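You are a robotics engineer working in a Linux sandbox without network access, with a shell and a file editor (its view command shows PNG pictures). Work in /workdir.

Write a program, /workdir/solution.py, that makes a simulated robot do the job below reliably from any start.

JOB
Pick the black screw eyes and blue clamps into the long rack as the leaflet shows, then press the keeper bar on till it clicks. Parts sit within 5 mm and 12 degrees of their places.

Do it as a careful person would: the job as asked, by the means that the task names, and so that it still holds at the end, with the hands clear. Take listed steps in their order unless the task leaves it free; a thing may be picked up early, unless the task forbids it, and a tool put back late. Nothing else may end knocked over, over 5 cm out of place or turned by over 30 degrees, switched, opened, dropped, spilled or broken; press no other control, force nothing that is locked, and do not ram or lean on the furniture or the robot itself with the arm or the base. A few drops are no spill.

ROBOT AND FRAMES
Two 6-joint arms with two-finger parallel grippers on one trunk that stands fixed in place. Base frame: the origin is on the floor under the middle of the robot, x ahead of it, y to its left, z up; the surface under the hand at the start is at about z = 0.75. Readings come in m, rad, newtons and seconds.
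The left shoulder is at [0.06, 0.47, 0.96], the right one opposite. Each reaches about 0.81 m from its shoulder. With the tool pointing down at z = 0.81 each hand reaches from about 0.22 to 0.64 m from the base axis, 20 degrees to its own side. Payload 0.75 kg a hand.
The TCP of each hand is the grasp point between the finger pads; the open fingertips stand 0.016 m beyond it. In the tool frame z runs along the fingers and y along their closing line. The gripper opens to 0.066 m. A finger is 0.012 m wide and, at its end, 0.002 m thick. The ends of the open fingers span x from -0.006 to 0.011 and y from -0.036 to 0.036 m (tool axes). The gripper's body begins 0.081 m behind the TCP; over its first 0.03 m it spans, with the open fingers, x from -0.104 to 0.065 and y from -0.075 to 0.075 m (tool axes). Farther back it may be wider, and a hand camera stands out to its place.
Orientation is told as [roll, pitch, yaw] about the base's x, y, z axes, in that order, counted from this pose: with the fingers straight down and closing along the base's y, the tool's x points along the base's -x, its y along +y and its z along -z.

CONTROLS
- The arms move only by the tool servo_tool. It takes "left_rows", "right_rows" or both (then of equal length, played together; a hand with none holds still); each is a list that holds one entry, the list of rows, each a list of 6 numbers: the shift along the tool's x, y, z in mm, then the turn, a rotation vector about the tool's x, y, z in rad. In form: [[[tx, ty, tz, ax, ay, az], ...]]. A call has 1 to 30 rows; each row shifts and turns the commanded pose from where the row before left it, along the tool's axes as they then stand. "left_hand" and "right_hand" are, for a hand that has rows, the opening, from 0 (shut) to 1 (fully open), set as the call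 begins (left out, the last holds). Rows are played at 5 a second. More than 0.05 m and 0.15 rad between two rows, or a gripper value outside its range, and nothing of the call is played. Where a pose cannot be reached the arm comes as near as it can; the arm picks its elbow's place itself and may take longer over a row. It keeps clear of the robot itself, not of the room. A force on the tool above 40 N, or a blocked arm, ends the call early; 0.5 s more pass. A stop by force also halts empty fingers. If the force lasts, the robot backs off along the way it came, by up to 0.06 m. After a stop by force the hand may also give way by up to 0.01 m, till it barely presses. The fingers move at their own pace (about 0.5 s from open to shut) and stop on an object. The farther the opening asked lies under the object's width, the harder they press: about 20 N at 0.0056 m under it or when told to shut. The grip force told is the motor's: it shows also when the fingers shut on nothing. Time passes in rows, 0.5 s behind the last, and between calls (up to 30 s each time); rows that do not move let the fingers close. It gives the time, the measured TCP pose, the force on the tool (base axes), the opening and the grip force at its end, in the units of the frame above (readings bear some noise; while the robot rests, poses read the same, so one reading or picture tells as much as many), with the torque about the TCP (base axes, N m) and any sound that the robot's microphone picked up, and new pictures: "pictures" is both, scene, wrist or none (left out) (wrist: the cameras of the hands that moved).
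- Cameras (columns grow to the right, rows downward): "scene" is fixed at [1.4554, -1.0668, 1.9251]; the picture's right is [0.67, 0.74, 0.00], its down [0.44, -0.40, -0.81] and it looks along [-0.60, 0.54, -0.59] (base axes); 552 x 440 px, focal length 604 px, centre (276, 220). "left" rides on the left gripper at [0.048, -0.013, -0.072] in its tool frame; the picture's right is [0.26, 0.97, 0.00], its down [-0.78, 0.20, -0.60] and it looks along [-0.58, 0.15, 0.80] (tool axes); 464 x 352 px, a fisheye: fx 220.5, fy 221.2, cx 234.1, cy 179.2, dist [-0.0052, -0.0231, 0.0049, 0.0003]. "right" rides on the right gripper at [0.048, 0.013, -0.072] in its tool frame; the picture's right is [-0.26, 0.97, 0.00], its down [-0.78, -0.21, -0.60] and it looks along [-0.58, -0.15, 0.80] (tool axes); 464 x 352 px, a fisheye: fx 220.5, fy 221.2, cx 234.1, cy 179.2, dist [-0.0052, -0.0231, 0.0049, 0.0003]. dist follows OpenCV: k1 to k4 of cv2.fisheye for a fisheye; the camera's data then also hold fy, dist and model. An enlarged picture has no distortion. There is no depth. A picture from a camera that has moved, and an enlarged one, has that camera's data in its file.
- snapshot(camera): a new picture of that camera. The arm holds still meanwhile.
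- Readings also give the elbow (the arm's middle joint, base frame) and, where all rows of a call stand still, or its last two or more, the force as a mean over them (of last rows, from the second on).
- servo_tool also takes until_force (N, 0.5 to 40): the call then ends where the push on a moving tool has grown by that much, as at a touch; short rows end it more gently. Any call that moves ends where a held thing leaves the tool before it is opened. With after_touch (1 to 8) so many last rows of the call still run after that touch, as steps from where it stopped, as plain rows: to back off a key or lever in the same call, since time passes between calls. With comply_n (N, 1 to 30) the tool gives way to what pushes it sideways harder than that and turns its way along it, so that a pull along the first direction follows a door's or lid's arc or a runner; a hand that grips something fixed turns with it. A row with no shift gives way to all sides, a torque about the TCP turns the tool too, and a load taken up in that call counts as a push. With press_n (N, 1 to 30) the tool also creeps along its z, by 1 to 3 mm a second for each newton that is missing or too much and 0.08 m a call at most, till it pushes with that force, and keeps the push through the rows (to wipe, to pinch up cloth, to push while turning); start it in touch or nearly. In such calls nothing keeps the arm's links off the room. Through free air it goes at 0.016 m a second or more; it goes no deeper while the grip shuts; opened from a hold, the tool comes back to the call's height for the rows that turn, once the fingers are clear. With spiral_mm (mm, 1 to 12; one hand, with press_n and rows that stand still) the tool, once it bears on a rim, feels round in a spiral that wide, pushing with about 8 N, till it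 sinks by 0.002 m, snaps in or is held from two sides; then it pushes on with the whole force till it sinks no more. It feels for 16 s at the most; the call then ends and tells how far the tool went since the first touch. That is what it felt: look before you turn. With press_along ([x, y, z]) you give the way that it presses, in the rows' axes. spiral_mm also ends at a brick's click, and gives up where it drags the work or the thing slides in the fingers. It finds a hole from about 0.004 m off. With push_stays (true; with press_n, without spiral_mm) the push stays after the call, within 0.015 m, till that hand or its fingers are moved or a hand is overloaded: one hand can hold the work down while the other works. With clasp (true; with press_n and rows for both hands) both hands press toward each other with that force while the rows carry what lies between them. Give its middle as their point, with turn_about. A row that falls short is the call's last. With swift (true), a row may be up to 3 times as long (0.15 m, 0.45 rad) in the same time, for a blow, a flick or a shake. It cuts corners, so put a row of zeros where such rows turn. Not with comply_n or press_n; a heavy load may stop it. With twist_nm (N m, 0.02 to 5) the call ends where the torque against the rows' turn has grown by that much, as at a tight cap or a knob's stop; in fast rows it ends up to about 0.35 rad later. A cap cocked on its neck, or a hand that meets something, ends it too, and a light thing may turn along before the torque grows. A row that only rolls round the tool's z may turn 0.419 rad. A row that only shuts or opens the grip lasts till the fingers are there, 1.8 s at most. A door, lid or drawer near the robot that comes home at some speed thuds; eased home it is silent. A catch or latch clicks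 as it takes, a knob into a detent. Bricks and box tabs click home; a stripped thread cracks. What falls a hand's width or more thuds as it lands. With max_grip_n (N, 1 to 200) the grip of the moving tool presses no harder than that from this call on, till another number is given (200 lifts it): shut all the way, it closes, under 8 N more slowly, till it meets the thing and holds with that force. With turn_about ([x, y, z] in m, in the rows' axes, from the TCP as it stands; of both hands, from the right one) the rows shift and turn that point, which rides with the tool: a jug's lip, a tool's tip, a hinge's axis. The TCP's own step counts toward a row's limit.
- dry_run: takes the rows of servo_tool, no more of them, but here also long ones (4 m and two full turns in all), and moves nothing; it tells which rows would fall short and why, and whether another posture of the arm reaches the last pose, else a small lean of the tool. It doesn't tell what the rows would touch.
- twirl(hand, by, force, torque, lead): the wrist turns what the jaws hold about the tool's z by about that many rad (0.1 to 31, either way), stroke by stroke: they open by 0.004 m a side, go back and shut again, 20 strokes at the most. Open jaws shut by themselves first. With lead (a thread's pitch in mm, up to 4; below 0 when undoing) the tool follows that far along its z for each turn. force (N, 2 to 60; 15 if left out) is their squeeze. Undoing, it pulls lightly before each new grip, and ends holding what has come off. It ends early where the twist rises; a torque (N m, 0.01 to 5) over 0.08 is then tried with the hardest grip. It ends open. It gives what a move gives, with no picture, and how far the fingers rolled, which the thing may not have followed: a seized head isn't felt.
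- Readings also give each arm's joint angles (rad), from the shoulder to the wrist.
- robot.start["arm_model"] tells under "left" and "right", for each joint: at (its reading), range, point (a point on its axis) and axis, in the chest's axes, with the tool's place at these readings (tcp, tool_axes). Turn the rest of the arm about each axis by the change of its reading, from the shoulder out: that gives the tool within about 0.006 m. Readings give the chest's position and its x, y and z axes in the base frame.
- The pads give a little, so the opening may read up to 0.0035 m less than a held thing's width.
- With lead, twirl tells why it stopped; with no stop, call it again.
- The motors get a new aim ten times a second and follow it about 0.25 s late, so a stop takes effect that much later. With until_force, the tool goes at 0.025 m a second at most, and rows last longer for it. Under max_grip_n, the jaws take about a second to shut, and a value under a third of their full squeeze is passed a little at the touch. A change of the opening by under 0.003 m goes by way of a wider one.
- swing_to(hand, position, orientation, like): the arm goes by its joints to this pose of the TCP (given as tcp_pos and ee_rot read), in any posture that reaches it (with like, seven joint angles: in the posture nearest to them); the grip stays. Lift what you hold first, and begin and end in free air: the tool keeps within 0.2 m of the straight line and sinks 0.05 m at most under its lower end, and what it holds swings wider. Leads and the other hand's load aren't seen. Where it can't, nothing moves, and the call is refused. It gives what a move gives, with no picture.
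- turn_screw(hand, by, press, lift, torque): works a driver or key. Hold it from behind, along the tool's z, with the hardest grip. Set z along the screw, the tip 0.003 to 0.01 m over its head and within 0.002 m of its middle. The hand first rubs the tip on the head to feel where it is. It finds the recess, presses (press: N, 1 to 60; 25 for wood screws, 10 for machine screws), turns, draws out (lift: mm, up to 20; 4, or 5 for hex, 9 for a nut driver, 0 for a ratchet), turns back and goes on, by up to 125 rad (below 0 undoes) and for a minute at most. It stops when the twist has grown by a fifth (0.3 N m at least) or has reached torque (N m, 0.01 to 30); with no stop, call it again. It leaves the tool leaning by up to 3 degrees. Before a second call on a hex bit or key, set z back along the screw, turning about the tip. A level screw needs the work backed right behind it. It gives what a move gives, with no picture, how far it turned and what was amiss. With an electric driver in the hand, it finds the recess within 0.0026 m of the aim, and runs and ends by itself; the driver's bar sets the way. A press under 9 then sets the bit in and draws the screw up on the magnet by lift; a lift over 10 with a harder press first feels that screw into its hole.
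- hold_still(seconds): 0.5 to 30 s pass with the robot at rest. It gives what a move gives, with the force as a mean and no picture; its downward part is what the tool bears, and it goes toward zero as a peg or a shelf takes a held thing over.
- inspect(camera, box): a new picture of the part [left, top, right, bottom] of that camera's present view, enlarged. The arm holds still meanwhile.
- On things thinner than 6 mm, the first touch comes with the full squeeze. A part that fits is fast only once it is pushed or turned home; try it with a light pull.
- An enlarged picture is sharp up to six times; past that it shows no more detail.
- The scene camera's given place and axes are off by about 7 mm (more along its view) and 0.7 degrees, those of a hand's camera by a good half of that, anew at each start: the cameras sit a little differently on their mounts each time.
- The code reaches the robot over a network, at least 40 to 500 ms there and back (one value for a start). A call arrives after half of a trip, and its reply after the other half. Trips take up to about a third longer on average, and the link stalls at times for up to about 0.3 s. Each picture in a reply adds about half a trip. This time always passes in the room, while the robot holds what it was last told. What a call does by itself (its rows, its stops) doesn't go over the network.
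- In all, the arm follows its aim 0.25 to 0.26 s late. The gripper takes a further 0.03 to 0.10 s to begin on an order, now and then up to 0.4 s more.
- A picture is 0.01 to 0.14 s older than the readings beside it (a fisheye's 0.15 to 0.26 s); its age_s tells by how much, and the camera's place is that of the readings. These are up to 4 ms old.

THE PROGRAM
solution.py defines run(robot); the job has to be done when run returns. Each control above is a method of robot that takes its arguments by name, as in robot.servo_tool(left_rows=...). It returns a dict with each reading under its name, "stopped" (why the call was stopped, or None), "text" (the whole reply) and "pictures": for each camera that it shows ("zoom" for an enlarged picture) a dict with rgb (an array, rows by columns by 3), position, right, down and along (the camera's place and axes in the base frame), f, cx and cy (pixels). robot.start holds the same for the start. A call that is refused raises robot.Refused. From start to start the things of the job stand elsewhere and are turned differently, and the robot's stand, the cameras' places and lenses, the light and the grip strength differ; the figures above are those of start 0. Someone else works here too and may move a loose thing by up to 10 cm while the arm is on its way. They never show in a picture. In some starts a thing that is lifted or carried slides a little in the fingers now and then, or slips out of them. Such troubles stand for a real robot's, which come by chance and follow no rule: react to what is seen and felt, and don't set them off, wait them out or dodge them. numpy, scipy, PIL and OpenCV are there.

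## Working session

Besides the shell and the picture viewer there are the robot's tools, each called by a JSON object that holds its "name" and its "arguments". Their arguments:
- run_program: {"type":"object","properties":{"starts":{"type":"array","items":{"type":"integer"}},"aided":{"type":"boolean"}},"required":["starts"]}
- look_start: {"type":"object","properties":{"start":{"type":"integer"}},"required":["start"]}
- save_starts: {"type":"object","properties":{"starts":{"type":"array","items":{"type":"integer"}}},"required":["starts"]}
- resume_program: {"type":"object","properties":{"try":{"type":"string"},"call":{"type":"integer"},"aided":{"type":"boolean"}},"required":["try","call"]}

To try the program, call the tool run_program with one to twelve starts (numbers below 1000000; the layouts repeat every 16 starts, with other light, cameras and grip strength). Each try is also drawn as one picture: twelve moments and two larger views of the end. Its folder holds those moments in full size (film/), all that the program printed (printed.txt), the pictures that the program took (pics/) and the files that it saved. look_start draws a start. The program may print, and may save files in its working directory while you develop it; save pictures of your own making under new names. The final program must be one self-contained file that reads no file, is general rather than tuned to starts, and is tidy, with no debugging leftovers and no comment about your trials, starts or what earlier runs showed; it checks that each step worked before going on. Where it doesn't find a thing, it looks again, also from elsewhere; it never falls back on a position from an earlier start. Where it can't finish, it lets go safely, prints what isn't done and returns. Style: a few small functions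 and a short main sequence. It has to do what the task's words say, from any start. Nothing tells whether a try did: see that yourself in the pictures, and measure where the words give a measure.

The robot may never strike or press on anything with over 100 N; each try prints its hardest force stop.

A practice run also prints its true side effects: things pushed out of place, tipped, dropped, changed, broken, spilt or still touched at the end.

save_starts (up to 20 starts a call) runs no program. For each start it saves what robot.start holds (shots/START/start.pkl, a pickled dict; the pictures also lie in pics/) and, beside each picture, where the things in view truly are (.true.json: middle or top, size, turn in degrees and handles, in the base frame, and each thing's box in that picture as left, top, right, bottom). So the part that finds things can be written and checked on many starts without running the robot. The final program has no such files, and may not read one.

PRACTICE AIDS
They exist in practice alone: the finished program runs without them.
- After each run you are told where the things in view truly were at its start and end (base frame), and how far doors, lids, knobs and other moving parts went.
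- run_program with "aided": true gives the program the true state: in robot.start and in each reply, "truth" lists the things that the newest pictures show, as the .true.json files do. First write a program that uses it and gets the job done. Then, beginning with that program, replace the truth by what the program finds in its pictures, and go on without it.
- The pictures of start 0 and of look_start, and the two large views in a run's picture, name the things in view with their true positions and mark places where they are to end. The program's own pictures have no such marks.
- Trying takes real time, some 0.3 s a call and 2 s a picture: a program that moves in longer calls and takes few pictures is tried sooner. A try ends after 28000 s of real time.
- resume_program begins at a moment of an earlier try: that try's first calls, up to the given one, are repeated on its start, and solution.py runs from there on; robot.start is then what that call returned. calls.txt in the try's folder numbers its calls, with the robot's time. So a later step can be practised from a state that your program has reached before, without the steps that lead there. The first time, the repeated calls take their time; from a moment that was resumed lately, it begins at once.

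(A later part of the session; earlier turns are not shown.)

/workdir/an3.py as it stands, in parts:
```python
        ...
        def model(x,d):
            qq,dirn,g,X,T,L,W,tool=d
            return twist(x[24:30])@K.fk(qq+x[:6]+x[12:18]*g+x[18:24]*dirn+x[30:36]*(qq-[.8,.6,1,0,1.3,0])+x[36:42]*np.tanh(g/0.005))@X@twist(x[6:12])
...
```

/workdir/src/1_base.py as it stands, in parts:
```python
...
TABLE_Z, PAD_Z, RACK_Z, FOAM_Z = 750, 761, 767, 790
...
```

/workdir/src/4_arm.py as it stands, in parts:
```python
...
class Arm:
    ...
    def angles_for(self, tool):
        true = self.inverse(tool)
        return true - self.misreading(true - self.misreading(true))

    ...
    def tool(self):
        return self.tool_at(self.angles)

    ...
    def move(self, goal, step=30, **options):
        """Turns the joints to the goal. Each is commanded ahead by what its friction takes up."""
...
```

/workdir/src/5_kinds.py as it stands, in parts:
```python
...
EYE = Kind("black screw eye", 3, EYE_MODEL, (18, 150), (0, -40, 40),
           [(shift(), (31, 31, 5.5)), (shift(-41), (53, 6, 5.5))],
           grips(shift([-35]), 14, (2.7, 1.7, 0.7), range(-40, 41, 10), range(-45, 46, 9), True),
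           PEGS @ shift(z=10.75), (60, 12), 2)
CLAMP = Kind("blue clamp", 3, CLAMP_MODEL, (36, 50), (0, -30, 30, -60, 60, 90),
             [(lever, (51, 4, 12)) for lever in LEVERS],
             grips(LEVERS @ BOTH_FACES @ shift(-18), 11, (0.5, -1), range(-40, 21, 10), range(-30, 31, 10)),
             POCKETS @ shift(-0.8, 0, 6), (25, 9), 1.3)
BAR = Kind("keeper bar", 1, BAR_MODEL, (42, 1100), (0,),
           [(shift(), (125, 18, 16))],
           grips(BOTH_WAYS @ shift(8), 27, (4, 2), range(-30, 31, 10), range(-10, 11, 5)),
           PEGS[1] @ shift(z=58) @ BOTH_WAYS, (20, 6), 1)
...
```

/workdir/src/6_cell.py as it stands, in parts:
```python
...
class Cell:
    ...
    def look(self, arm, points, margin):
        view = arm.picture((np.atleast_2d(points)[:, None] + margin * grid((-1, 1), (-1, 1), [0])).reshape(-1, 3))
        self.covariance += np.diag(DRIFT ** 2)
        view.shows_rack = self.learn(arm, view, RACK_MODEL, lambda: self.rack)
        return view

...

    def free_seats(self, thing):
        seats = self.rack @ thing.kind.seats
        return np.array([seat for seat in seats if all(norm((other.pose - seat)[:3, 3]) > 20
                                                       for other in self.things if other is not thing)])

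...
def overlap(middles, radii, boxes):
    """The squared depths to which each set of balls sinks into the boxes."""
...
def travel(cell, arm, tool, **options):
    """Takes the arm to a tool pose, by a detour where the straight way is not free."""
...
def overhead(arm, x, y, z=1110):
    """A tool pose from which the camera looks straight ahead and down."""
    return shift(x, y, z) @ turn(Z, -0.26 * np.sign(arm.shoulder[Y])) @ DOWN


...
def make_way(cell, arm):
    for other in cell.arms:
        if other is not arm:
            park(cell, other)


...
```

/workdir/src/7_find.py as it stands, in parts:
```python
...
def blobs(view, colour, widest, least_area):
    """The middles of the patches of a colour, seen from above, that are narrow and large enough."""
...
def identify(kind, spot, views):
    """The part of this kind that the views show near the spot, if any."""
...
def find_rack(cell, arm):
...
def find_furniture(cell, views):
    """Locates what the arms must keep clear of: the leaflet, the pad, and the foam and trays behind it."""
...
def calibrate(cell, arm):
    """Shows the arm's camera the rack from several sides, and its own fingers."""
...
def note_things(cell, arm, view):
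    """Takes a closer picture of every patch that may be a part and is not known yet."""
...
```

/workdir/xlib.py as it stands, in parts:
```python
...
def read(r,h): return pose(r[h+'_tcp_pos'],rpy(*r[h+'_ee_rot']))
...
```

```bash
cd /workdir && cat src/7_find.py src/8_job.py; cat build.py rec.py dev.py e9.py off.py
```

```text
# ---------------------------------------------------------------- finding things

AREA = np.stack(np.meshgrid(np.arange(150, 720, 1.5), np.arange(-450, 650, 1.5), [PAD_Z + 3], indexing="ij"), -1)[:, :, 0]


def disc(width):
    return cv2.getStructuringElement(cv2.MORPH_ELLIPSE, (round(width / 3) * 2 + 1,) * 2)


def blobs(view, colour, widest, least_area):
    """The middles of the patches of a colour, seen from above, that are narrow and large enough."""
    mask = (sample(colour_mask(view, colour), view.project(AREA)) > 0.5).astype(np.uint8)
    unseen = sample(view.clear, view.project(AREA)) < 0.5
    mask[cv2.dilate(cv2.erode(mask | unseen, disc(widest)), disc(widest + 6)) > 0] = 0
    count, labels = cv2.connectedComponents(cv2.dilate(mask, disc(21 if colour == BLUE else 6)))
    patches = (AREA[(labels == label) & (mask > 0)] for label in range(1, count))
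    return [patch.mean(0) for patch in patches if len(patch) * 1.5 ** 2 > least_area]


def face_up(pose):
    return pose if pose[Z, Z] > 0 else pose @ BOTH_FACES[1]


def identify(kind, spot, views):
    """The part of this kind that the views show near the spot, if any."""
    yaw, roll = grid(np.radians(range(0, 360, 10)), np.radians(kind.rolls)).T
    poses = shift(*spot) @ turn(Z, yaw) @ turn(X, roll) @ shift(*-kind.model[:, :3].mean(0))
    guesses = [pose for view in views for pose in likely_poses(kind.model, poses, view, 5)]
    found = best_fit(kind.model, guesses, views, spread(8, 0.15), 7)
    return Thing(kind, face_up(found.pose)) if found.matched > 35 and found.share > 0.45 else None


def find_rack(cell, arm):
    for x, y in ((370, 120), (300, 60), (430, 60), (370, -20), (370, 220)):
        make_way(cell, arm)
        travel(cell, arm, overhead(arm, x, y if arm.side == "left" else y - 150))
        view = arm.picture(grid((250, 640), (-300, 420), [RACK_Z]))
        mask = cv2.morphologyEx(sample(colour_mask(view, ORANGE), view.project(AREA)), cv2.MORPH_OPEN, disc(40)) > 0.5
        if mask.any():
            poses = shift(*np.median(AREA[mask], 0)[:2], RACK_Z) @ turn(Z, np.radians(range(0, 180, 3)))
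            guesses = likely_poses(RACK_MODEL[RACK_MODEL[:, 11] == ORANGE], poses, view, 1)[0] @ BOTH_WAYS
            found = best_fit(RACK_MODEL, guesses, [view], spread(10, 0.05), 15)
            if found.share > 0.4:
                cell.reset_rack(found.pose)
                if cell.look(arm, apply(cell.rack, RACK_MODEL[:, :3]), 15).shows_rack:
                    return
    raise Failed("the rack was not found")


def find_furniture(cell, views):
    """Locates what the arms must keep clear of: the leaflet, the pad, and the foam and trays behind it."""
    def search(model, z, xs, ys, loose):
        guesses = shift(*(grid(xs, ys, [z]) + [*cell.state[:2], 0]).T)
        return best_fit(model, guesses, views, spread([50, loose, 1], [0.003, 0.003, 0.1]), 25, 1.2).pose

    leaflet = search(LEAFLET_MODEL, TABLE_Z + 2, (-110, -50, 10), range(-700, -440, 50), 50)
    cell.furniture["leaflet"] = leaflet @ PANEL @ shift(z=-25), (300, 424, 54)
    pad = search(PAD_MODEL, PAD_Z, (-110, -50, 10), (-60, 0, 60), 50)
    cell.furniture["pad"] = pad @ shift(z=-20), (220, 560, 40)
    x, y = pad[:2, 3] - cell.state[:2]
    foam = search(FOAM_MODEL, FOAM_Z, (x + 145, x + 175), [y], 1)
    cell.furniture["foam"] = foam @ shift(200, -180, -30), (400, 550, 60)
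    cell.furniture["trays"] = foam @ shift(27, 300, -38), (100, 330, 60)


def calibrate(cell, arm):
    """Shows the arm's camera the rack from several sides, and its own fingers."""
    spot = apply(cell.rack, [-10, 0.1 * arm.shoulder[Y], 0])[0]
    for yaw, distance, opening in ((0, 170, 50), (1.1, 120, 35), (2.2, 140, 20), (-1.2, 130, 35)):
        aim(cell, arm, spot, turn(Z, -yaw * np.sign(arm.shoulder[Y])) @ DOWN, (0, 0, distance), opening=opening)
        cell.look(arm, apply(cell.rack, RACK_MODEL[:, :3]), 10)
        view = cell.look(arm, apply(arm.tool, np.vstack(finger_corners(arm.width, 0))), 22)
        view.clear[4:-4, 4:-4] = 1
        cell.learn(arm, view, finger_model(arm.width), lambda: arm.tool)


def note_things(cell, arm, view):
    """Takes a closer picture of every patch that may be a part and is not known yet."""
    for kind in KINDS:
        for spot in blobs(view, kind.model[0, 11], *kind.blob):
            known = [thing.middle for thing in cell.things if thing.kind is kind]
            if spot[X] < cell.state[X] + 170 and all(norm((spot - middle)[:2]) > 22 for middle in known):
                thing = identify(kind, spot, [cell.look(arm, spot, 75)])
                if thing and all(norm(thing.middle - middle) > 20 for middle in known):
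                    cell.things.append(thing)


def survey(cell, wander=(0, 0)):
    """Looks over the whole table from above."""
    left, right = cell.arms
    views = []
    for arm, x, y in ((right, -150, -190), (right, -30, -190), (left, -30, 60), (left, -150, 60),
                      (left, -150, 300), (left, -30, 300)):
        x, y = cell.state[:2] + (x, y) + wander
        make_way(cell, arm)
        travel(cell, arm, overhead(arm, max(x, 220), y), opening=0)
        views.append(cell.look(arm, [(x - 50, y - 210, PAD_Z), (x - 50, y + 210, PAD_Z), (x + 260, y, PAD_Z)], 0))
        note_things(cell, arm, views[-1])
    return views


def get_bearings(cell):
    for arm in cell.arms:
        arm.move(arm.angles_for(overhead(arm, *arm.tool[:2, 3])), opening=0)
    find_rack(cell, cell.arms[0])
    find_furniture(cell, survey(cell))
    for arm in cell.arms:
        calibrate(cell, arm)


# ---------------------------------------------------------------- the job

def examine(cell, arm, thing, attitude):
    """Locates the thing closely, from two sides."""
    views = []
    for offset in ((25, 55 * np.sign(arm.shoulder[Y]), 95), (30, 0, 85)):
        aim(cell, arm, thing.middle, attitude, offset, opening=45)
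        views.append(cell.look(arm, thing.points, 30))
    found = identify(thing.kind, thing.middle, views)
    if not found:
        cell.things.remove(thing)
        raise Failed(f"a {thing.kind.name} is no longer where it was")
    thing.pose = found.pose
    return views


def check_hold(cell, arm, also=np.zeros((0, 3))):
    """Measures how the part sits in the fingers."""
    thing = arm.load
    thing.pose = arm.tool @ arm.hold
    view = cell.look(arm, np.vstack([thing.points, also]), 25)
    found = fit(thing.kind.model, arm.tool @ arm.hold, [view], spread([4, 1.5, 1.5], [0.06, 0.06, 0.05]), 6)
    if found.share < 0.45:
        raise Failed(f"the {thing.kind.name} is not in the fingers")
    thing.pose, arm.hold = found.pose, inv(arm.tool) @ found.pose
    return view


def pick(cell, arm, thing, grip, views):
    travel(cell, arm, thing.pose @ grip["tool"] @ shift(z=-45), opening=grip["opening"])
    settle(arm, thing.pose @ grip["tool"] @ shift(z=-22), (3, 3, 6))
    view = cell.look(arm, thing.points, 25)
    thing.pose = fit(thing.kind.model, thing.pose, [view], spread([3, 3, 0.5], [0.01, 0.01, 0.03]), 4).pose
    tool = thing.pose @ grip["tool"]
    settle(arm, tool @ shift(z=-13), (1.5, 1.5, 4))
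    settle(arm, tool, (3, 3, 1.2), 4)
    arm.play(np.zeros((3, 6)), opening=0)
    arm.load, arm.hold = thing, inv(grip["shut"])
    settle(arm, shift(z=30) @ arm.tool, 10)
    check_hold(cell, arm)


def misfit(thing, target):
    return norm((thing.points - apply(target, thing.kind.model[:, :3]))[:, :2], axis=1).max()


def place(cell, arm, target):
    thing, seat = arm.load, inv(cell.rack) @ target
    high, low = thing.kind.heights

    def over(height):
        return shift(z=height) @ cell.rack @ seat @ inv(arm.hold)

    travel(cell, arm, over(high + 15))
    check_hold(cell, arm, apply(target, thing.kind.model[:, :3]))
    settle(arm, over(high), (2, 2, 6))
    for _ in range(6):
        settle(arm, over(low), (1, 1, 4))
        settle(arm, over(-1.5), 10)
        check_hold(cell, arm)
        if misfit(thing, cell.rack @ seat) < thing.kind.play:
            break


def let_go(arm, opening):
    arm.play(np.zeros((3, 6)), opening=opening)
    arm.load = arm.hold = None
    arm.move(arm.angles_for(arm.tool @ shift(z=-45)).clip(LOWEST, HIGHEST), step=10)


def transfer(cell, thing):
    plan = plan_move(cell, thing)
    views = examine(cell, plan.arm, thing, thing.pose @ plan.grip["tool"])
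    plan = plan_move(cell, thing)
    make_way(cell, plan.arm)
    pick(cell, plan.arm, thing, plan.grip, views)
    place(cell, plan.arm, plan.target)
    let_go(plan.arm, plan.grip["opening"])
    examine(cell, plan.arm, thing, plan.arm.tool)
import sys,glob
open('solution.py','w').write(''.join(open(f).read() for f in sorted(glob.glob('src/*.py'))+sys.argv[1:]))
import importlib; importlib.import_module('solution')


import pickle, time, traceback
class Rec:
    def __init__(s,robot): s.robot=robot; s.log=[('start',{},robot.start)]; s.start=robot.start; s.Refused=robot.Refused
    def __getattr__(s,n):
        def f(**k):
            r=getattr(s.robot,n)(**k); c=dict(r); c['pictures']={a:{x:y for x,y in p.items() if x!='rgb'} for a,p in r.get('pictures',{}).items()}
            s.log.append((n,k,c)); return r
        return f
    def save(s,name='log.pkl'): pickle.dump(s.log,open(name,'wb'))

_out=None; _depth=[0]; _robot=[None]; FITS=[]
def say(*a):
    if _out: print(f'[{len(_robot[0].log)-1}]'+' '*_depth[0],*a,file=_out,flush=True)
def fmt(v):
    if isinstance(v,np.ndarray) and v.shape==(4,4):
        T=v if v[2,2]>-0.3 else v@DOWN
        return '<%.1f %.1f %.1f|%.1f %.1f %.1f>'%(*T[:3,3],*Rotation.from_matrix(T[:3,:3]).as_euler('ZYX',degrees=True))
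    if isinstance(v,Thing): return v.kind.name.split()[-1]+fmt(v.pose)
    if isinstance(v,Kind): return v.name.split()[-1]
    if isinstance(v,Arm): return v.side[0].upper()
    if isinstance(v,Fit): return 'fit%s n%.0f s%.2f'%(fmt(v.pose),v.matched,v.share)
    if isinstance(v,Plan): return 'plan %.1f %s grip%s to%s'%(v.cost,fmt(v.arm),fmt(v.grip['tool']@FINGERTIP@turn(X,np.pi)),fmt(v.target))
    if isinstance(v,(bool,np.bool_,str,int)) or v is None: return str(v)
    if isinstance(v,float): return '%.2f'%v
    if isinstance(v,np.ndarray) and v.size<7: return str(v.round(1))
    return ''
def trace(name,after=None,enter=False):
    if name not in globals(): return
    f=globals()[name]
    def g(*a,**k):
        if enter: say(name,*filter(None,map(fmt,a)))
        _depth[0]+=1; t=time.process_time(); n=len(_robot[0].log)
        try: r=f(*a,**k)
        except Failed as e: say(name,'FAILED',e); raise
        finally: _depth[0]-=1
        t=time.process_time()-t
        if after or not enter: say(name,after(r,a,len(_robot[0].log)-n) if after else fmt(r),'cpu%.0f'%t if t>2 else '')
        return r
    globals()[name]=g
_fit=fit; _best=best_fit; _inbest=[0]
def fit(model,guess,views,*a):
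    r=_fit(model,guess,views,*a)
    if not _inbest[0]: FITS.append((len(_robot[0].log)-1,model,r,[(v,v.pose) for v in views])); del FITS[:-KEEP]
    return r
def best_fit(model,guesses,views,*a):
    _inbest[0]=1; r=_best(model,guesses,views,*a); _inbest[0]=0; FITS.append((len(_robot[0].log)-1,model,r,[(v,v.pose) for v in views])); return r
KEEP=6
def last(i=-1): return 'n%.0f s%.2f'%(FITS[i][2].matched,FITS[i][2].share)
for n in ('transfer','pick','place','calibrate','survey','let_go','press_home','recover'): trace(n,enter=True)
trace('plan_move'); trace('misfit',lambda r,a,n:'%.2f %s'%(r,fmt(inv(a[1])@a[0].pose)))
trace('identify',lambda r,a,n:f'{fmt(a[0])} {fmt(a[1])} {"ok" if r else "NO"} {fmt(FITS[-1][2])}')
trace('settle',lambda r,a,n:f'{r} x{n} z{a[1][2,3]:.0f} {fmt(((a[0].tool-a[1])@FINGERTIP)[:3,3])}')
trace('check_hold',lambda r,a,n:f'w{a[1].width:.1f} grip{fmt(inv(a[1].hold)@FINGERTIP@turn(X,np.pi))} {last()} rack {last(-2)}')
trace('find_rack',lambda r,a,n:fmt(a[0].rack)+last())
trace('find_furniture',lambda r,a,n:' '.join(k+fmt(v[0] if k!='leaflet' else v[0]@shift(z=25)@inv(PANEL)) for k,v in a[0].furniture.items() if k in('leaflet','pad','foam')))
def dev(robot,body,out='out.txt'):
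    global _out
    live=not hasattr(type(robot),'replay'); robot=_robot[0]=Rec(robot) if live else robot; _out=open(out,'w')
    try: body(robot)
    except Exception: say(traceback.format_exc()); print('EXC',traceback.format_exc()[-300:]) if live else 0
    finally:
        if live: robot.save()
def body(robot):
    global cell
    cell=Cell(robot); get_bearings(cell); say('rack',fmt(cell.rack))
    for kind in (EYE,CLAMP):
        for thing in cell.loose(kind):
            transfer(cell,thing); say('SEATED',cell.is_seated(thing),fmt(inv(cell.rack)@thing.pose))
    thing=cell.loose(BAR)[0]
    plan = plan_move(cell, thing)
    views = examine(cell, plan.arm, thing, thing.pose @ plan.grip["tool"])
    plan = plan_move(cell, thing); arm=plan.arm
    pick(cell, plan.arm, thing, plan.grip, views)
    place(cell, plan.arm, plan.target)
    for f in (5,10,15,20,25,30):
        arm.play(np.zeros((8,6)),press_n=f); say(f,[l for l in arm.reply['text'].split('\n') if not l.startswith(('left_','right_','chest'))],arm.reply[arm.side+'_contact_force'],fmt(arm.tool))
        check_hold(cell,arm); misfit(thing,cell.rack@BAR.seats[0])
    let_go(arm,30); examine(cell,arm,thing,arm.tool)
def run(robot): dev(robot,body)
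import glob,pickle,sys
for f in sorted(glob.glob('/workdir/src/*.py')): exec(compile(open(f).read(),f,'exec'))
np.set_printoptions(suppress=True,linewidth=220,precision=2)
def load(run):
    d=glob.glob(f'/workdir/runs/{run}')[0]; log=pickle.load(open(d+'/log.pkl','rb'))
    fs=iter(sorted(glob.glob(d+'/pics/*_zoom.png'),key=lambda f:int(f.split('/')[-1].split('_')[0])))
    for n,k,r in log:
        if n=='inspect':
            f=next(fs); r['pictures']['zoom']['rgb']=cv2.imread(f)[...,::-1]; r['file']=f
    return log
def draw(view,items,sc=1.0,text=''):
    im=cv2.resize(np.clip(view.rgb[...,::-1]*(0.6+0.6*view.clear[...,None]),0,255).astype(np.uint8),None,fx=sc,fy=sc,interpolation=cv2.INTER_CUBIC)
    for model,T in items:
        P,N,kind=outline(model,T,view); e=find_edges(model,T,view,1.5)
        for u,g in zip(view.project(P) if len(P) else [],np.abs(e[:,6])<np.hypot(e[:,7],0.35)):
            cv2.circle(im,tuple(np.round(((u+0.5)*sc-0.5)*16).astype(int).tolist()),12,(0,255,0) if g else (255,0,255),-1,cv2.LINE_AA,4)
    cv2.putText(im,str(text),(3,14),0,0.5,(255,255,255),1)
    return im
def sheet(ims,cols,out='/workdir/tmp/a.png'):
    ims=list(ims)+[ims[0]*0]*(-len(ims)%cols); cv2.imwrite(out,np.vstack([np.hstack(ims[i:i+cols]) for i in range(0,len(ims),cols)]))
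def show(T): return np.r_[T[:3,3],Rotation.from_matrix(T[:3,:3]).as_euler('ZYX',degrees=True)].round(1)
```

```bash
cd /workdir && cat runs/014_start5/out.txt | cut -c1-170 | head -120; ls runs tmp pics | head -100; cat lay.py; python lay.py | head -30
```

```text
[6] find_rack <435.4 173.0 767.0|0.8 0.0 0.0>n608 s0.90 
[6] survey
[10]  identify eye [281.2  52.4 764. ] ok fit<272.9 56.3 774.1|130.5 0.1 10.0> n111 s0.88 
[11]  identify eye [298.1 -72.5 764. ] NO fit<289.6 -74.6 767.6|38.5 7.8 38.2> n26 s0.20 
[12]  identify eye [ 291.6 -212.4  764. ] NO fit<290.0 -209.3 761.9|80.5 0.6 38.5> n4 s0.03 
[13]  identify clamp [296.2 -72.2 764. ] ok fit<299.5 -71.9 768.9|3.5 4.8 0.9> n67 s0.74 
[16]  identify eye [294.5 -65.  764. ] NO fit<277.8 -66.4 763.5|-172.4 0.2 -0.4> n18 s0.14 
[17]  identify eye [ 288.  -199.6  764. ] NO fit<287.8 -204.4 763.3|89.5 -1.8 -38.7> n5 s0.04 
[18]  identify eye [ 352.1 -108.   764. ] NO fit<343.1 -100.0 763.4|168.7 8.0 -61.8> n23 s0.21 
[19]  identify clamp [ 354.2 -110.   764. ] ok fit<349.9 -107.1 766.0|148.7 0.5 -0.9> n68 s0.76 
[23]  identify eye [302.2 327.5 764. ] ok fit<297.7 338.5 762.8|111.9 -2.5 3.0> n113 s0.90 
[24]  identify eye [321.1 422.4 764. ] ok fit<322.9 416.5 762.3|-74.7 1.2 -1.2> n120 s0.95 
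[25]  identify eye [519.4 514.8 764. ] NO fit<519.6 523.3 760.6|89.9 0.1 68.7> n25 s0.27 
[26]  identify bar [474.   94.5 764. ] ok fit<469.1 99.0 773.1|91.0 0.5 1.1> n148 s0.97 
[29]  identify eye [274.9  76.7 764. ] ok fit<265.9 86.1 766.7|133.2 1.0 -5.5> n108 s0.86 
[30]  identify eye [422.6 -24.5 764. ] NO fit<412.4 -44.9 765.3|26.2 9.5 40.3> n24 s0.20 
[31]  identify eye [509.7 552.1 764. ] ok fit<507.2 566.7 764.7|90.0 -0.0 56.1> n46 s0.52 
[32]  identify eye [510.6 420.2 764. ] ok fit<512.7 453.1 757.8|97.8 -11.4 55.4> n47 s0.50 
[33]  identify clamp [418.8 -24.9 764. ] ok fit<417.3 -30.2 767.1|22.0 0.3 2.0> n88 s0.86 
[34]  identify bar [475.6  73.5 764. ] ok fit<470.4 96.3 769.3|91.5 0.2 2.2> n102 s0.91 
[37]  identify eye [522.  617.9 764. ] ok fit<507.7 576.7 765.0|-89.9 -0.3 -56.5> n44 s0.47 
[38]  identify clamp [526.  591.9 764. ] NO fit<512.0 608.4 764.3|-81.7 12.2 -55.7> n24 s0.35 
[39]  identify clamp [564.5 639.3 764. ] NO fit<541.4 639.3 764.2|6.2 -4.6 95.7> n20 s0.21 
[42]  identify eye [536.3 586.7 764. ] ok fit<514.2 568.8 759.6|-87.8 5.5 -68.7> n41 s0.49 
[42] find_furniture leaflet<375.0 -404.9 752.0|-1.4 0.0 0.0> pad<380.5 174.1 740.3|1.7 0.2 0.3> foam<740.2 -6.0 759.8|-0.0 0.0 0.0> 
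[42] calibrate L
[54] calibrate R
[67] rack <430.4 176.3 767.0|2.7 0.0 0.0>
[67] transfer eye<272.9 56.3 774.1|130.5 0.1 10.0>
[67]  plan_move plan 0.3 L grip<-35.0 0.0 -2.7|0.0 0.0 -0.0> to<454.5 218.4 777.8|2.7 0.0 0.0> 
[73]  identify eye [282.4  45.3 774.1] ok fit<271.7 80.0 764.5|133.8 0.1 -1.0> n188 s0.75 
[73]  plan_move plan 0.0 L grip<-35.0 0.0 -2.7|0.0 0.0 -0.0> to<455.1 217.9 777.8|2.7 0.0 0.0> 
[73]  pick L eye<271.7 80.0 764.5|133.8 0.1 -1.0>
[75]   settle True x1 z799 [-1.7 -1.1 -1.3] 
[78]   settle True x2 z790 [-0.4 -0.1 -1.3] 
[79]   settle True x1 z777 [ 0.2 -0.3  1. ] 
[81]   settle True x1 z808 [ 0.8 -0.9  0.1] 
[82]   check_hold w5.2 grip<-35.2 0.2 -3.7|-2.3 -1.3 -0.8> n82 s0.89 rack n122 s0.98 
[82]  place L <455.1 217.9 777.8|2.7 0.0 0.0>
[84]   check_hold w5.2 grip<-35.2 0.1 -3.8|-2.3 -1.6 -1.0> n88 s0.94 rack n441 s0.87 
[85]   settle True x1 z849 [-1.1  1.1 -0.1] 
[86]   settle True x1 z801 [-0.5  0.5 -0.2] 
[87]   settle True x1 z788 [ 0.6 -0.4  2.6] 
[88]   check_hold w5.2 grip<-35.3 0.5 -4.0|-3.0 -2.1 -0.6> n69 s0.74 rack n191 s0.69 
[88]   misfit 1.07 <0.6 -0.2 1.4|0.7 0.2 -0.5> 
[88]  let_go L 14.00
[94]  identify eye [441.2 216.8 779.2] ok fit<455.4 218.3 778.7|2.3 -0.2 -1.2> n196 s0.78 
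[94] SEATED True <26.3 41.0 11.7|-0.6 -0.2 -1.2>
[94] transfer eye<297.7 338.5 762.8|111.9 -2.5 3.0>
[94]  plan_move plan 6.7 L grip<-35.0 0.0 0.2|0.0 10.0 -0.0> to<452.7 265.2 777.8|2.8 0.0 0.0> 
[98]  identify eye [303.1 325.1 762.2] ok fit<293.4 331.9 763.0|114.1 0.0 -3.8> n217 s0.87 
[98]  plan_move plan 1.6 L grip<-35.0 0.0 -1.7|0.0 0.0 -0.0> to<452.6 265.0 777.8|2.8 0.0 0.0> 
[98]  pick L eye<293.4 331.9 763.0|114.1 0.0 -3.8>
[100]   settle True x1 z799 [-2.3  0.9 -1.5] 
[102]   settle True x1 z790 [-0.4  0.2  0.1] 
[103]   settle True x1 z777 [-0.2 -0.7  0.7] 
[105]   settle True x1 z808 [0.4 0.5 1.3] 
[106]   check_hold w5.0 grip<-35.0 0.1 -2.6|-2.1 -1.6 -0.9> n88 s0.95 rack n62 s0.77 
[106]  place L <452.6 265.0 777.8|2.8 0.0 0.0>
[108]   check_hold w5.0 grip<-34.9 0.1 -3.1|-2.4 -2.7 -1.7> n82 s0.88 rack n440 s0.82 
[109]   settle True x1 z850 [0.5 0.1 0.1] 
[110]   settle True x1 z802 [ 0.2 -0.2 -0.1] 
[111]   settle True x1 z788 [ 0.1 -0.3  3.2] 
[112]   check_hold w5.0 grip<-35.1 0.3 -3.6|-2.9 -2.9 -1.5> n71 s0.76 rack n154 s0.55 
[112]   misfit 0.66 <0.1 -0.3 2.0|0.3 0.2 -0.1> 
[112]  let_go L 14.00
[118]  identify eye [438.2 263.8 779.8] ok fit<452.6 264.4 778.2|2.0 -0.6 -2.3> n192 s0.77 
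[118] SEATED True <26.0 87.3 11.2|-0.8 -0.6 -2.3>
[118] transfer eye<322.9 416.5 762.3|-74.7 1.2 -1.2>
[118]  plan_move plan 1.8 L grip<-35.0 0.0 -0.8|-0.0 -10.0 -0.0> to<450.3 312.0 777.8|2.8 0.0 0.0> 
[123]  identify eye [319.1 430.5 762.6] ok fit<316.2 410.1 763.3|-72.8 0.7 -2.1> n223 s0.89 
[123]  plan_move plan 1.4 L grip<-35.0 0.0 -1.7|0.0 0.0 -0.0> to<450.3 312.0 777.8|2.8 0.0 0.0> 
[123]  pick L eye<316.2 410.1 763.3|-72.8 0.7 -2.1>
[125]   settle True x1 z800 [-0.9 -0.2  0.1] 
[127]   settle True x1 z791 [ 0.1  0.  -0.2] 
[128]   settle True x1 z778 [ 0.5  0.5 -0.4] 
[130]   settle True x1 z808 [ 1.7 -0.3  1.4] 
[131]   check_hold w5.0 grip<-35.2 0.2 -3.3|-2.0 -1.5 -0.5> n88 s0.95 rack n0 s0.00 
[131]  place L <450.3 312.0 777.8|2.8 0.0 0.0>
[134]   check_hold w5.0 grip<-35.3 -0.0 -4.0|-2.3 -2.8 -0.8> n78 s0.83 rack n402 s0.78 
[135]   settle True x1 z849 [-0.  -0.8  0.2] 
[137]   settle True x2 z801 [-0.4  0.3 -1.4] 
[138]   settle True x1 z788 [ 2.7 -1.   3.8] 
[139]   check_hold w5.0 grip<-35.4 0.2 -3.7|-2.7 -2.8 -1.1> n70 s0.75 rack n136 s0.57 
[139]   misfit 3.00 <2.5 -1.0 2.4|0.6 -0.6 -0.1> 
[140]   settle True x1 z801 [ 0.  -0.6  0.5] 
[141]   settle True x1 z788 [ 1.6 -0.7  2.8] 
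[142]   check_hold w5.0 grip<-35.4 0.3 -3.4|-2.9 -2.5 -1.2> n70 s0.75 rack n129 s0.55 
[142]   misfit 1.66 <1.5 -0.7 1.5|0.0 -0.6 -0.1> 
[142]  let_go L 14.00
[148]  identify eye [437.5 310.5 779.1] ok fit<452.2 310.8 778.6|1.8 -0.1 -0.9> n202 s0.80 
[148] SEATED True <27.5 134.1 11.6|-1.0 -0.1 -0.9>
[148] transfer eye<265.9 86.1 766.7|133.2 1.0 -5.5>
[148] Traceback (most recent call last):
  File "solution.py", line 938, in dev
    try: body(robot)
         ~~~~^^^^^^^
  File "solution.py", line 947, in body
    transfer(cell,thing); say('SEATED',cell.is_seated(thing),fmt(inv(cell.rack)@thing.pose))
    ~~~~~~~~^^^^^^^^^^^^
  File "solution.py", line 912, in g
    try: r=f(*a,**k)
           ~^^^^^^^^
  File "solution.py", line 870, in transfer
    plan = plan_move(cell, thing)
  File "solution.py", line 912, in g
    try: r=f(*a,**k)
           ~^^^^^^^^
  File "solution.py", line 631, in plan_move
    return cheapest_move(cell, thing, thing.pose, cell.free_seats(thing))
  File "solution.py", line 624, in cheapest_move
    cost = taking[best] + grip_efforts(cell, arm, thing, targets, table[best], "shut") + np.reshape(extra, (-1, 1))
                          ~~~~~~~~~~~~^^^^^^^^^^^^^^^^^^^^^^^^^^^^^^^^^^^^^^^^^^^^^^^^
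  File "solution.py", line 605, in grip_efforts
    cost[:, some] = effort(cell, arm, poses[:, None] @ table[stage][some], opening, thing, 0.2 * (stage == "tool"))
                                      ~~~~~~~~~~~~~~~^~~~~~~~~~~~~~~~~~~~
ValueError: matmul: Input operand 1 has a mismatch in its core dimension 0, with gufunc signature (n?,k),(k,m?)->(n?,m?) (size 4 is different from 1)

pics:

runs:
002_start2
003_start2
004_start0
005_start0
006_start14
007_start14
007_start7
007_start8
008_start14
009_start0
009_start14
010_start3
010_start4
010_start7
010_start8
011_start14
011_start2
012_start14
013_start10
014_start5

tmp:
a.png
b.png
cal.pkl
res.pkl
sc0.png
sc1.png
sc2.png
sc3.png
import json,glob,numpy as np
def layout(k):
    seen={}
    for f in glob.glob(f'/workdir/shots/{k}/pics/*.true.json'):
        for t in json.load(open(f))['things']:
            seen[(t['name'],tuple(t['centre']))]=t
    return list(seen.values())
if __name__=='__main__':
  for k in range(16):
    L=layout(k); g=lambda n:[t for t in L if t['name']==n]
    s=lambda t:'(%d,%d,%d y%d t%d)'%(*[round(1000*v) for v in t['centre']],t.get('yaw',0),t.get('tilt',0))
    s2=lambda t:'(%d,%d y%d)'%(*[round(1000*v) for v in t['centre'][:2]],t.get('yaw',0))
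    print(k,'R',*map(s2,g('peg rack')),'P',*map(s2,g('test pad')),'L',*map(s2,g('rack leaflet')),'B',*map(s2,g('keeper bar')))
    print('   E',*map(s,g('black screw eye')),' C',*map(s,g('blue spring clamp')))
0 R (377,132 y-91) P (329,133 y-91) L (323,-424 y-86) B (412,51 y-91)
   E (321,417,764 y160 t1) (235,326,764 y9 t0) (292,32,764 y91 t0)  C (262,-141,767 y89 t0) (233,138,767 y0 t0) (408,-124,767 y-45 t0)
1 R (481,14 y-91) P (433,15 y-91) L B (515,-67 y-91)
   E (484,326,759 y-94 t9) (403,321,760 y107 t10) (398,155,764 y91 t0)  C (320,-165,767 y142 t0) (350,3,767 y72 t0) (444,-214,767 y-67 t0)
2 R (488,30 y-90) P (440,30 y-90) L (450,-512 y-92) B (525,-50 y-90)
   E (496,362,753 y-5 t0) (333,153,766 y-24 t21) (375,-237,764 y16 t0)  C (474,-240,767 y-102 t0) (320,-58,764 y-150 t18) (533,-224,767 y67 t0)
3 R (388,130 y-90) P (340,130 y-90) L B (425,50 y-90)
   E (327,477,753 y49 t0) (300,339,764 y-174 t0) (229,17,764 y51 t17)  C (236,168,767 y169 t0) (207,109,752 y73 t90) (313,-106,767 y30 t0)
4 R (438,80 y-90) P (390,80 y-90) L (372,-460 y-85) B (474,0 y-90)
   E (260,114,753 y-86 t0) (306,209,764 y31 t0) (283,-100,764 y74 t0)  C (519,-114,756 y-101 t28) (334,283,767 y-162 t0) (295,-188,767 y47 t0)
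5 R (427,170 y-88) P (379,169 y-88) L (373,-385 y-91) B (465,91 y-88)
   E (310,431,764 y106 t0) (301,307,764 y-67 t0) (281,59,764 y-47 t0)  C (412,-30,767 y22 t0) (292,-43,767 y5 t0) (343,-98,767 y150 t0)
6 R (488,30 y-90) P (440,30 y-90) L (446,-495 y-92) B (525,-50 y-90)
   E (481,258,764 y-15 t0) (330,217,764 y22 t17) (333,-91,765 y27 t21)  C (350,11,767 y15 t0) (440,390,756 y41 t0) (513,-220,767 y119 t0)
7 R (448,-74 y-87) P (390,-20 y-90) L (399,-563 y-92) B (523,-133 y-93)
   E (384,273,759 y155 t21) (295,161,764 y-100 t0) (332,-89,764 y75 t0)  C (342,-289,767 y-79 t0) (268,47,768 y-96 t90) (275,-138,764 y-79 t29)
8 R (438,180 y-90) P (390,180 y-90) L (381,-387 y-92) B (475,100 y-90)
   E (441,449,764 y52 t0) (309,409,764 y-98 t0) (464,-95,764 y170 t0)  C (310,39,767 y-176 t0) (307,193,767 y34 t0) (358,-77,767 y-1 t0)
9 R (438,130 y-90) P (390,130 y-90) L (400,-419 y-94) B (475,50 y-90)
   E (332,256,764 y141 t0) (377,474,753 y6 t0) (307,86,764 y-47 t0)  C (417,-120,767 y-171 t0) (329,-92,767 y-90 t0) (487,-86,767 y-28 t0)
10 R (388,80 y-90) P (340,80 y-90) L B (425,0 y-90)
   E (381,308,764 y-15 t0) (297,290,764 y99 t0) (210,-90,753 y81 t0)  C (225,36,756 y-82 t0) (264,146,767 y-89 t0) (296,60,767 y-105 t0)
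11 R (438,80 y-90) P (390,80 y-90) L B (475,0 y-90)
   E (431,425,753 y-37 t0) (327,223,764 y41 t0) (268,-15,758 y106 t44)  C (381,-167,767 y-69 t0) (254,355,756 y116 t26) (276,115,766 y-153 t22)
12 R (538,130 y-90) P (490,130 y-90) L (497,-423 y-99) B (575,50 y-90)
   E (414,116,764 y-21 t0) (391,301,764 y-98 t0) (488,-146,764 y-176 t0)  C (366,-98,752 y103 t90) (395,394,767 y7 t0) (513,-85,767 y-100 t0)
13 R (382,28 y-89) P (334,27 y-89) L B (419,-52 y-89)
   E (295,326,760 y56 t12) (272,227,764 y-10 t0) (275,-19,764 y123 t0)  C (415,-194,767 y100 t0) (377,234,767 y96 t0) (250,-137,767 y113 t0)
14 R (421,5 y-89) P (373,4 y-89) L (383,-575 y-85) B (459,-75 y-89)
   E (339,288,763 y-88 t15) (414,281,764 y109 t0) (319,-6,764 y60 t0)  C (267,-175,767 y88 t0) (273,83,767 y-148 t0) (341,-228,767 y-47 t0)
```

View /workdir/start0/pics/000_scene.png

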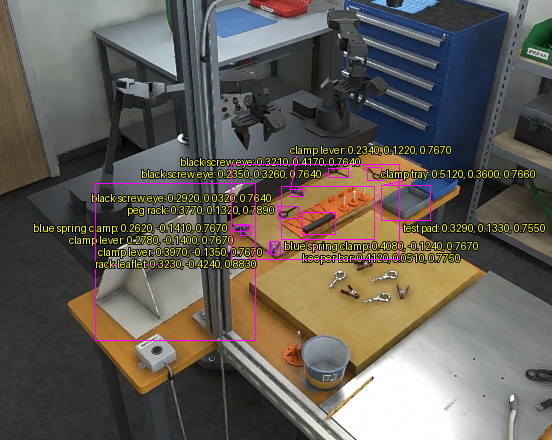

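```bash
cd /workdir && python - <<'E'
import re
p='src/7_find.py'; s=open(p).read()
s=s.replace("found.matched > 35 and found.share > 0.45","found.matched > 35 and found.share > 0.55")
a=s.index("def note_things"); 
s=s[:a]+'''def note_things(cell, arm, view):
    """Takes a closer picture of every patch that may be a part and is not known yet."""
    stores = [cell.furniture["foam"], cell.furniture["trays"]]
    for kind in (BAR, CLAMP, EYE):
        for spot in blobs(view, kind.model[0, 11], *kind.blob):
            if not cell.thing_at(spot) and overlap(spot[None], 0, stores) < 15 ** 2:
                thing = identify(kind, spot, [cell.look(arm, spot, 75)])
                if thing and not cell.thing_at(thing.middle):
                    cell.things.append(thing)


def overview(cell, wander=(0, 0)):
    """Looks over the whole table from above."""
    left, right = cell.arms
    for arm, x, y in ((right, -150, -190), (right, -30, -190), (left, -30, 60), (left, -150, 60),
                      (left, -150, 300), (left, -30, 300)):
        x, y = cell.state[:2] + (x, y) + wander
        make_way(cell, arm)
        travel(cell, arm, overhead(arm, max(x, 220), y), opening=0)
        yield arm, cell.look(arm, [(x - 50, y - 210, PAD_Z), (x - 50, y + 210, PAD_Z), (x + 260, y, PAD_Z)], 0)


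def survey(cell, wander=(0, 0)):
    views = []
    for arm, view in overview(cell, wander):
        note_things(cell, arm, view)
        views.append(view)
    find_furniture(cell, views)


def get_bearings(cell):
    for arm in cell.arms:
        arm.move(arm.angles_for(overhead(arm, *arm.tool[:2, 3])), opening=0)
    find_rack(cell, cell.arms[0])
    find_furniture(cell, [view for _, view in overview(cell)])
    for arm in cell.arms:
        calibrate(cell, arm)
    survey(cell)
'''
open(p,'w').write(s)
p='src/6_cell.py'; s=open(p).read()
s=s.replace('''    def free_seats(self''','''    def thing_at(self, spot):
        return next((thing for thing in self.things if norm((thing.middle - spot)[:2]) < 20), None)

    def free_seats(self''')
open(p,'w').write(s)
E
python build.py rec.py dev.py e9.py
```

```text
(no output)
```

{"name": "run_program", "arguments": {"starts": [5,8], "aided": true}}

```text
start 5: the program ran to its end; ended at 221 s after 159 calls; force stops 0; side effects: none; picture: runs/015_start5/film.png
truly, at the start (base frame, m): peg rack middle [0.427, 0.17, 0.789], turned -88.0 degrees; black screw eye middle [0.31, 0.431, 0.764], turned 106.0 degrees; black screw eye middle [0.301, 0.307, 0.764], turned -67.0 degrees; black screw eye middle [0.281, 0.059, 0.764], turned -47.0 degrees; blue spring clamp middle [0.412, -0.03, 0.767], turned 22.0 degrees; blue spring clamp middle [0.292, -0.043, 0.767], turned 5.0 degrees; blue spring clamp middle [0.343, -0.098, 0.767], turned 150.0 degrees; keeper bar middle [0.465, 0.091, 0.775], turned -88.0 degrees; clamp lever middle [0.294, -0.059, 0.767], turned to -0.0 degrees (shut 0.0, open 27.0); clamp lever middle [0.35, -0.083, 0.767], turned to -0.0 degrees (shut 0.0, open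 27.0); clamp lever middle [0.418, -0.045, 0.767], turned to -0.0 degrees (shut 0.0, open 27.0); test pad middle [0.379, 0.169, 0.755], turned -88.0 degrees; clamp tray middle [0.562, 0.41, 0.766], turned -90.0 degrees; eye tray middle [0.562, 0.565, 0.766], turned -90.0 degrees; rack leaflet middle [0.373, -0.385, 0.883], turned -91.0 degrees
truly, at the end (base frame, m): peg rack middle [0.427, 0.17, 0.789], turned -88.0 degrees; black screw eye middle [0.425, 0.306, 0.778], turned 180.0 degrees; black screw eye middle [0.427, 0.259, 0.778], turned -180.0 degrees; black screw eye middle [0.427, 0.212, 0.778], turned -180.0 degrees; blue spring clamp middle [0.412, -0.03, 0.767], turned 22.0 degrees; blue spring clamp middle [0.292, -0.043, 0.767], turned 5.0 degrees; blue spring clamp middle [0.343, -0.098, 0.767], turned 150.0 degrees; keeper bar middle [0.465, 0.091, 0.775], turned -88.0 degrees; test pad middle [0.379, 0.169, 0.755], turned -88.0 degrees; clamp tray middle [0.562, 0.41, 0.766], turned -90.0 degrees; eye tray middle [0.562, 0.565, 0.766], turned -90.0 degrees; rack leaflet middle [0.373, -0.385, 0.883], turned -91.0 degrees; clamp lever middle [0.418, -0.045, 0.767], turned to -0.0 degrees (shut 0.0, open 27.0); clamp lever middle [0.294, -0.059, 0.767], turned to -0.0 degrees (shut 0.0, open 27.0); spring clamp middle [0.697, 0.041, 0.796], turned 60.0 degrees; clamp lever middle [0.35, -0.083, 0.767], turned to -0.0 degrees (shut 0.0, open 27.0)
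truly, parts that move: clamp lever turns from 0 (shut) to 27 (open) degrees: -0 at the start, -0 to -0 on the way, -0 at the end; clamp lever turns from 0 (shut) to 27 (open) degrees: -0 at the start, -0 to -0 on the way, -0 at the end; clamp lever turns from 0 (shut) to 27 (open) degrees: -0 at the start, -0 to -0 on the way, -0 at the end; clamp lever turns from 0 (shut) to 27 (open) degrees: -0 at the start, -0 to -0 on the way, -0 at the end; clamp lever turns from 0 (shut) to 27 (open) degrees: -0 at the start, -0 to -0 on the way, -0 at the end
EXC ses[:, None] @ table[stage][some], opening, thing, 0.2 * (stage == "tool"))
                                      ~~~~~~~~~~~~~~~^~~~~~~~~~~~~~~~~~~~
ValueError: matmul: Input operand 1 has a mismatch in its core dimension 0, with gufunc signature (n?,k),(k,m?)->(n?,m?) (size 4 is different from 1)

start 8: the program ran to its end; ended at 419 s after 283 calls; force stops 0; side effects: none; picture: runs/015_start8/film.png
truly, at the start (base frame, m): peg rack middle [0.438, 0.18, 0.789], turned -90.0 degrees; black screw eye middle [0.441, 0.449, 0.764], turned 52.0 degrees; black screw eye middle [0.309, 0.409, 0.764], turned -98.0 degrees; black screw eye middle [0.464, -0.095, 0.764], turned 170.0 degrees; blue spring clamp middle [0.31, 0.039, 0.767], turned -176.0 degrees; blue spring clamp middle [0.307, 0.193, 0.767], turned 34.0 degrees; blue spring clamp middle [0.358, -0.077, 0.767], turned -1.0 degrees; keeper bar middle [0.475, 0.1, 0.775], turned -90.0 degrees; clamp lever middle [0.308, 0.054, 0.767], turned to -0.0 degrees (shut 0.0, open 27.0); clamp lever middle [0.358, -0.093, 0.767], turned to -0.0 degrees (shut 0.0, open 27.0); clamp lever middle [0.316, 0.18, 0.767], turned to -0.0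 degrees (shut 0.0, open 27.0); test pad middle [0.39, 0.18, 0.755], turned -90.0 degrees; clamp tray middle [0.562, 0.41, 0.766], turned -90.0 degrees; eye tray middle [0.562, 0.565, 0.766], turned -90.0 degrees; rack leaflet middle [0.381, -0.387, 0.883], turned -92.0 degrees; spring clamp middle [0.697, 0.04, 0.796], turned 60.0 degrees
truly, at the end (base frame, m): peg rack middle [0.437, 0.179, 0.789], turned -91.0 degrees; black screw eye middle [0.441, 0.267, 0.778], turned 178.0 degrees; black screw eye middle [0.44, 0.221, 0.778], turned 178.0 degrees; black screw eye middle [0.464, -0.095, 0.764], turned 170.0 degrees; blue spring clamp middle [0.419, 0.113, 0.773], turned -1.0 degrees; blue spring clamp middle [0.421, 0.167, 0.773], turned -1.0 degrees; blue spring clamp middle [0.419, 0.059, 0.773], turned -1.0 degrees; keeper bar middle [0.465, 0.267, 0.815], turned 179.0 degrees; clamp lever middle [0.422, 0.151, 0.773], turned to -0.0 degrees (shut 0.0, open 27.0); test pad middle [0.39, 0.18, 0.755], turned -90.0 degrees; clamp lever middle [0.42, 0.097, 0.773], turned to -0.0 degrees (shut 0.0, open 27.0); clamp tray middle [0.562, 0.41, 0.766], turned -90.0 degrees; clamp lever middle [0.42, 0.043, 0.773], turned to -0.0 degrees (shut 0.0, open 27.0); rack leaflet middle [0.381, -0.387, 0.883], turned -92.0 degrees; spring clamp middle [0.697, 0.04, 0.796], turned 60.0 degrees; eye tray middle [0.562, 0.565, 0.766], turned -90.0 degrees
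truly, parts that move: clamp lever turns from 0 (shut) to 27 (open) degrees: -0 at the start, -0 to -0 on the way, -0 at the end; clamp lever turns from 0 (shut) to 27 (open) degrees: -0 at the start, -0 to -0 on the way, -0 at the end; clamp lever turns from 0 (shut) to 27 (open) degrees: -0 at the start, -0 to -0 on the way, -0 at the end; clamp lever turns from 0 (shut) to 27 (open) degrees: -0 at the start, -0 to -0 on the way, -0 at the end; clamp lever turns from 0 (shut) to 27 (open) degrees: -0 at the start, -0 to -0 on the way, -0 at the end; clamp lever turns from 0 (shut) to 27 (open) degrees: -0 at the start, -0 to -0 on the way, -0 at the end; clamp lever turns from 0 (shut) to 27 (open) degrees: -0 at the start, -0 to -0 on the way, -0 at the end; clamp lever turns from 0 (shut) to 27 (open) degrees: -0 at the start, -0 to -0 on the way, -0 at the end
```

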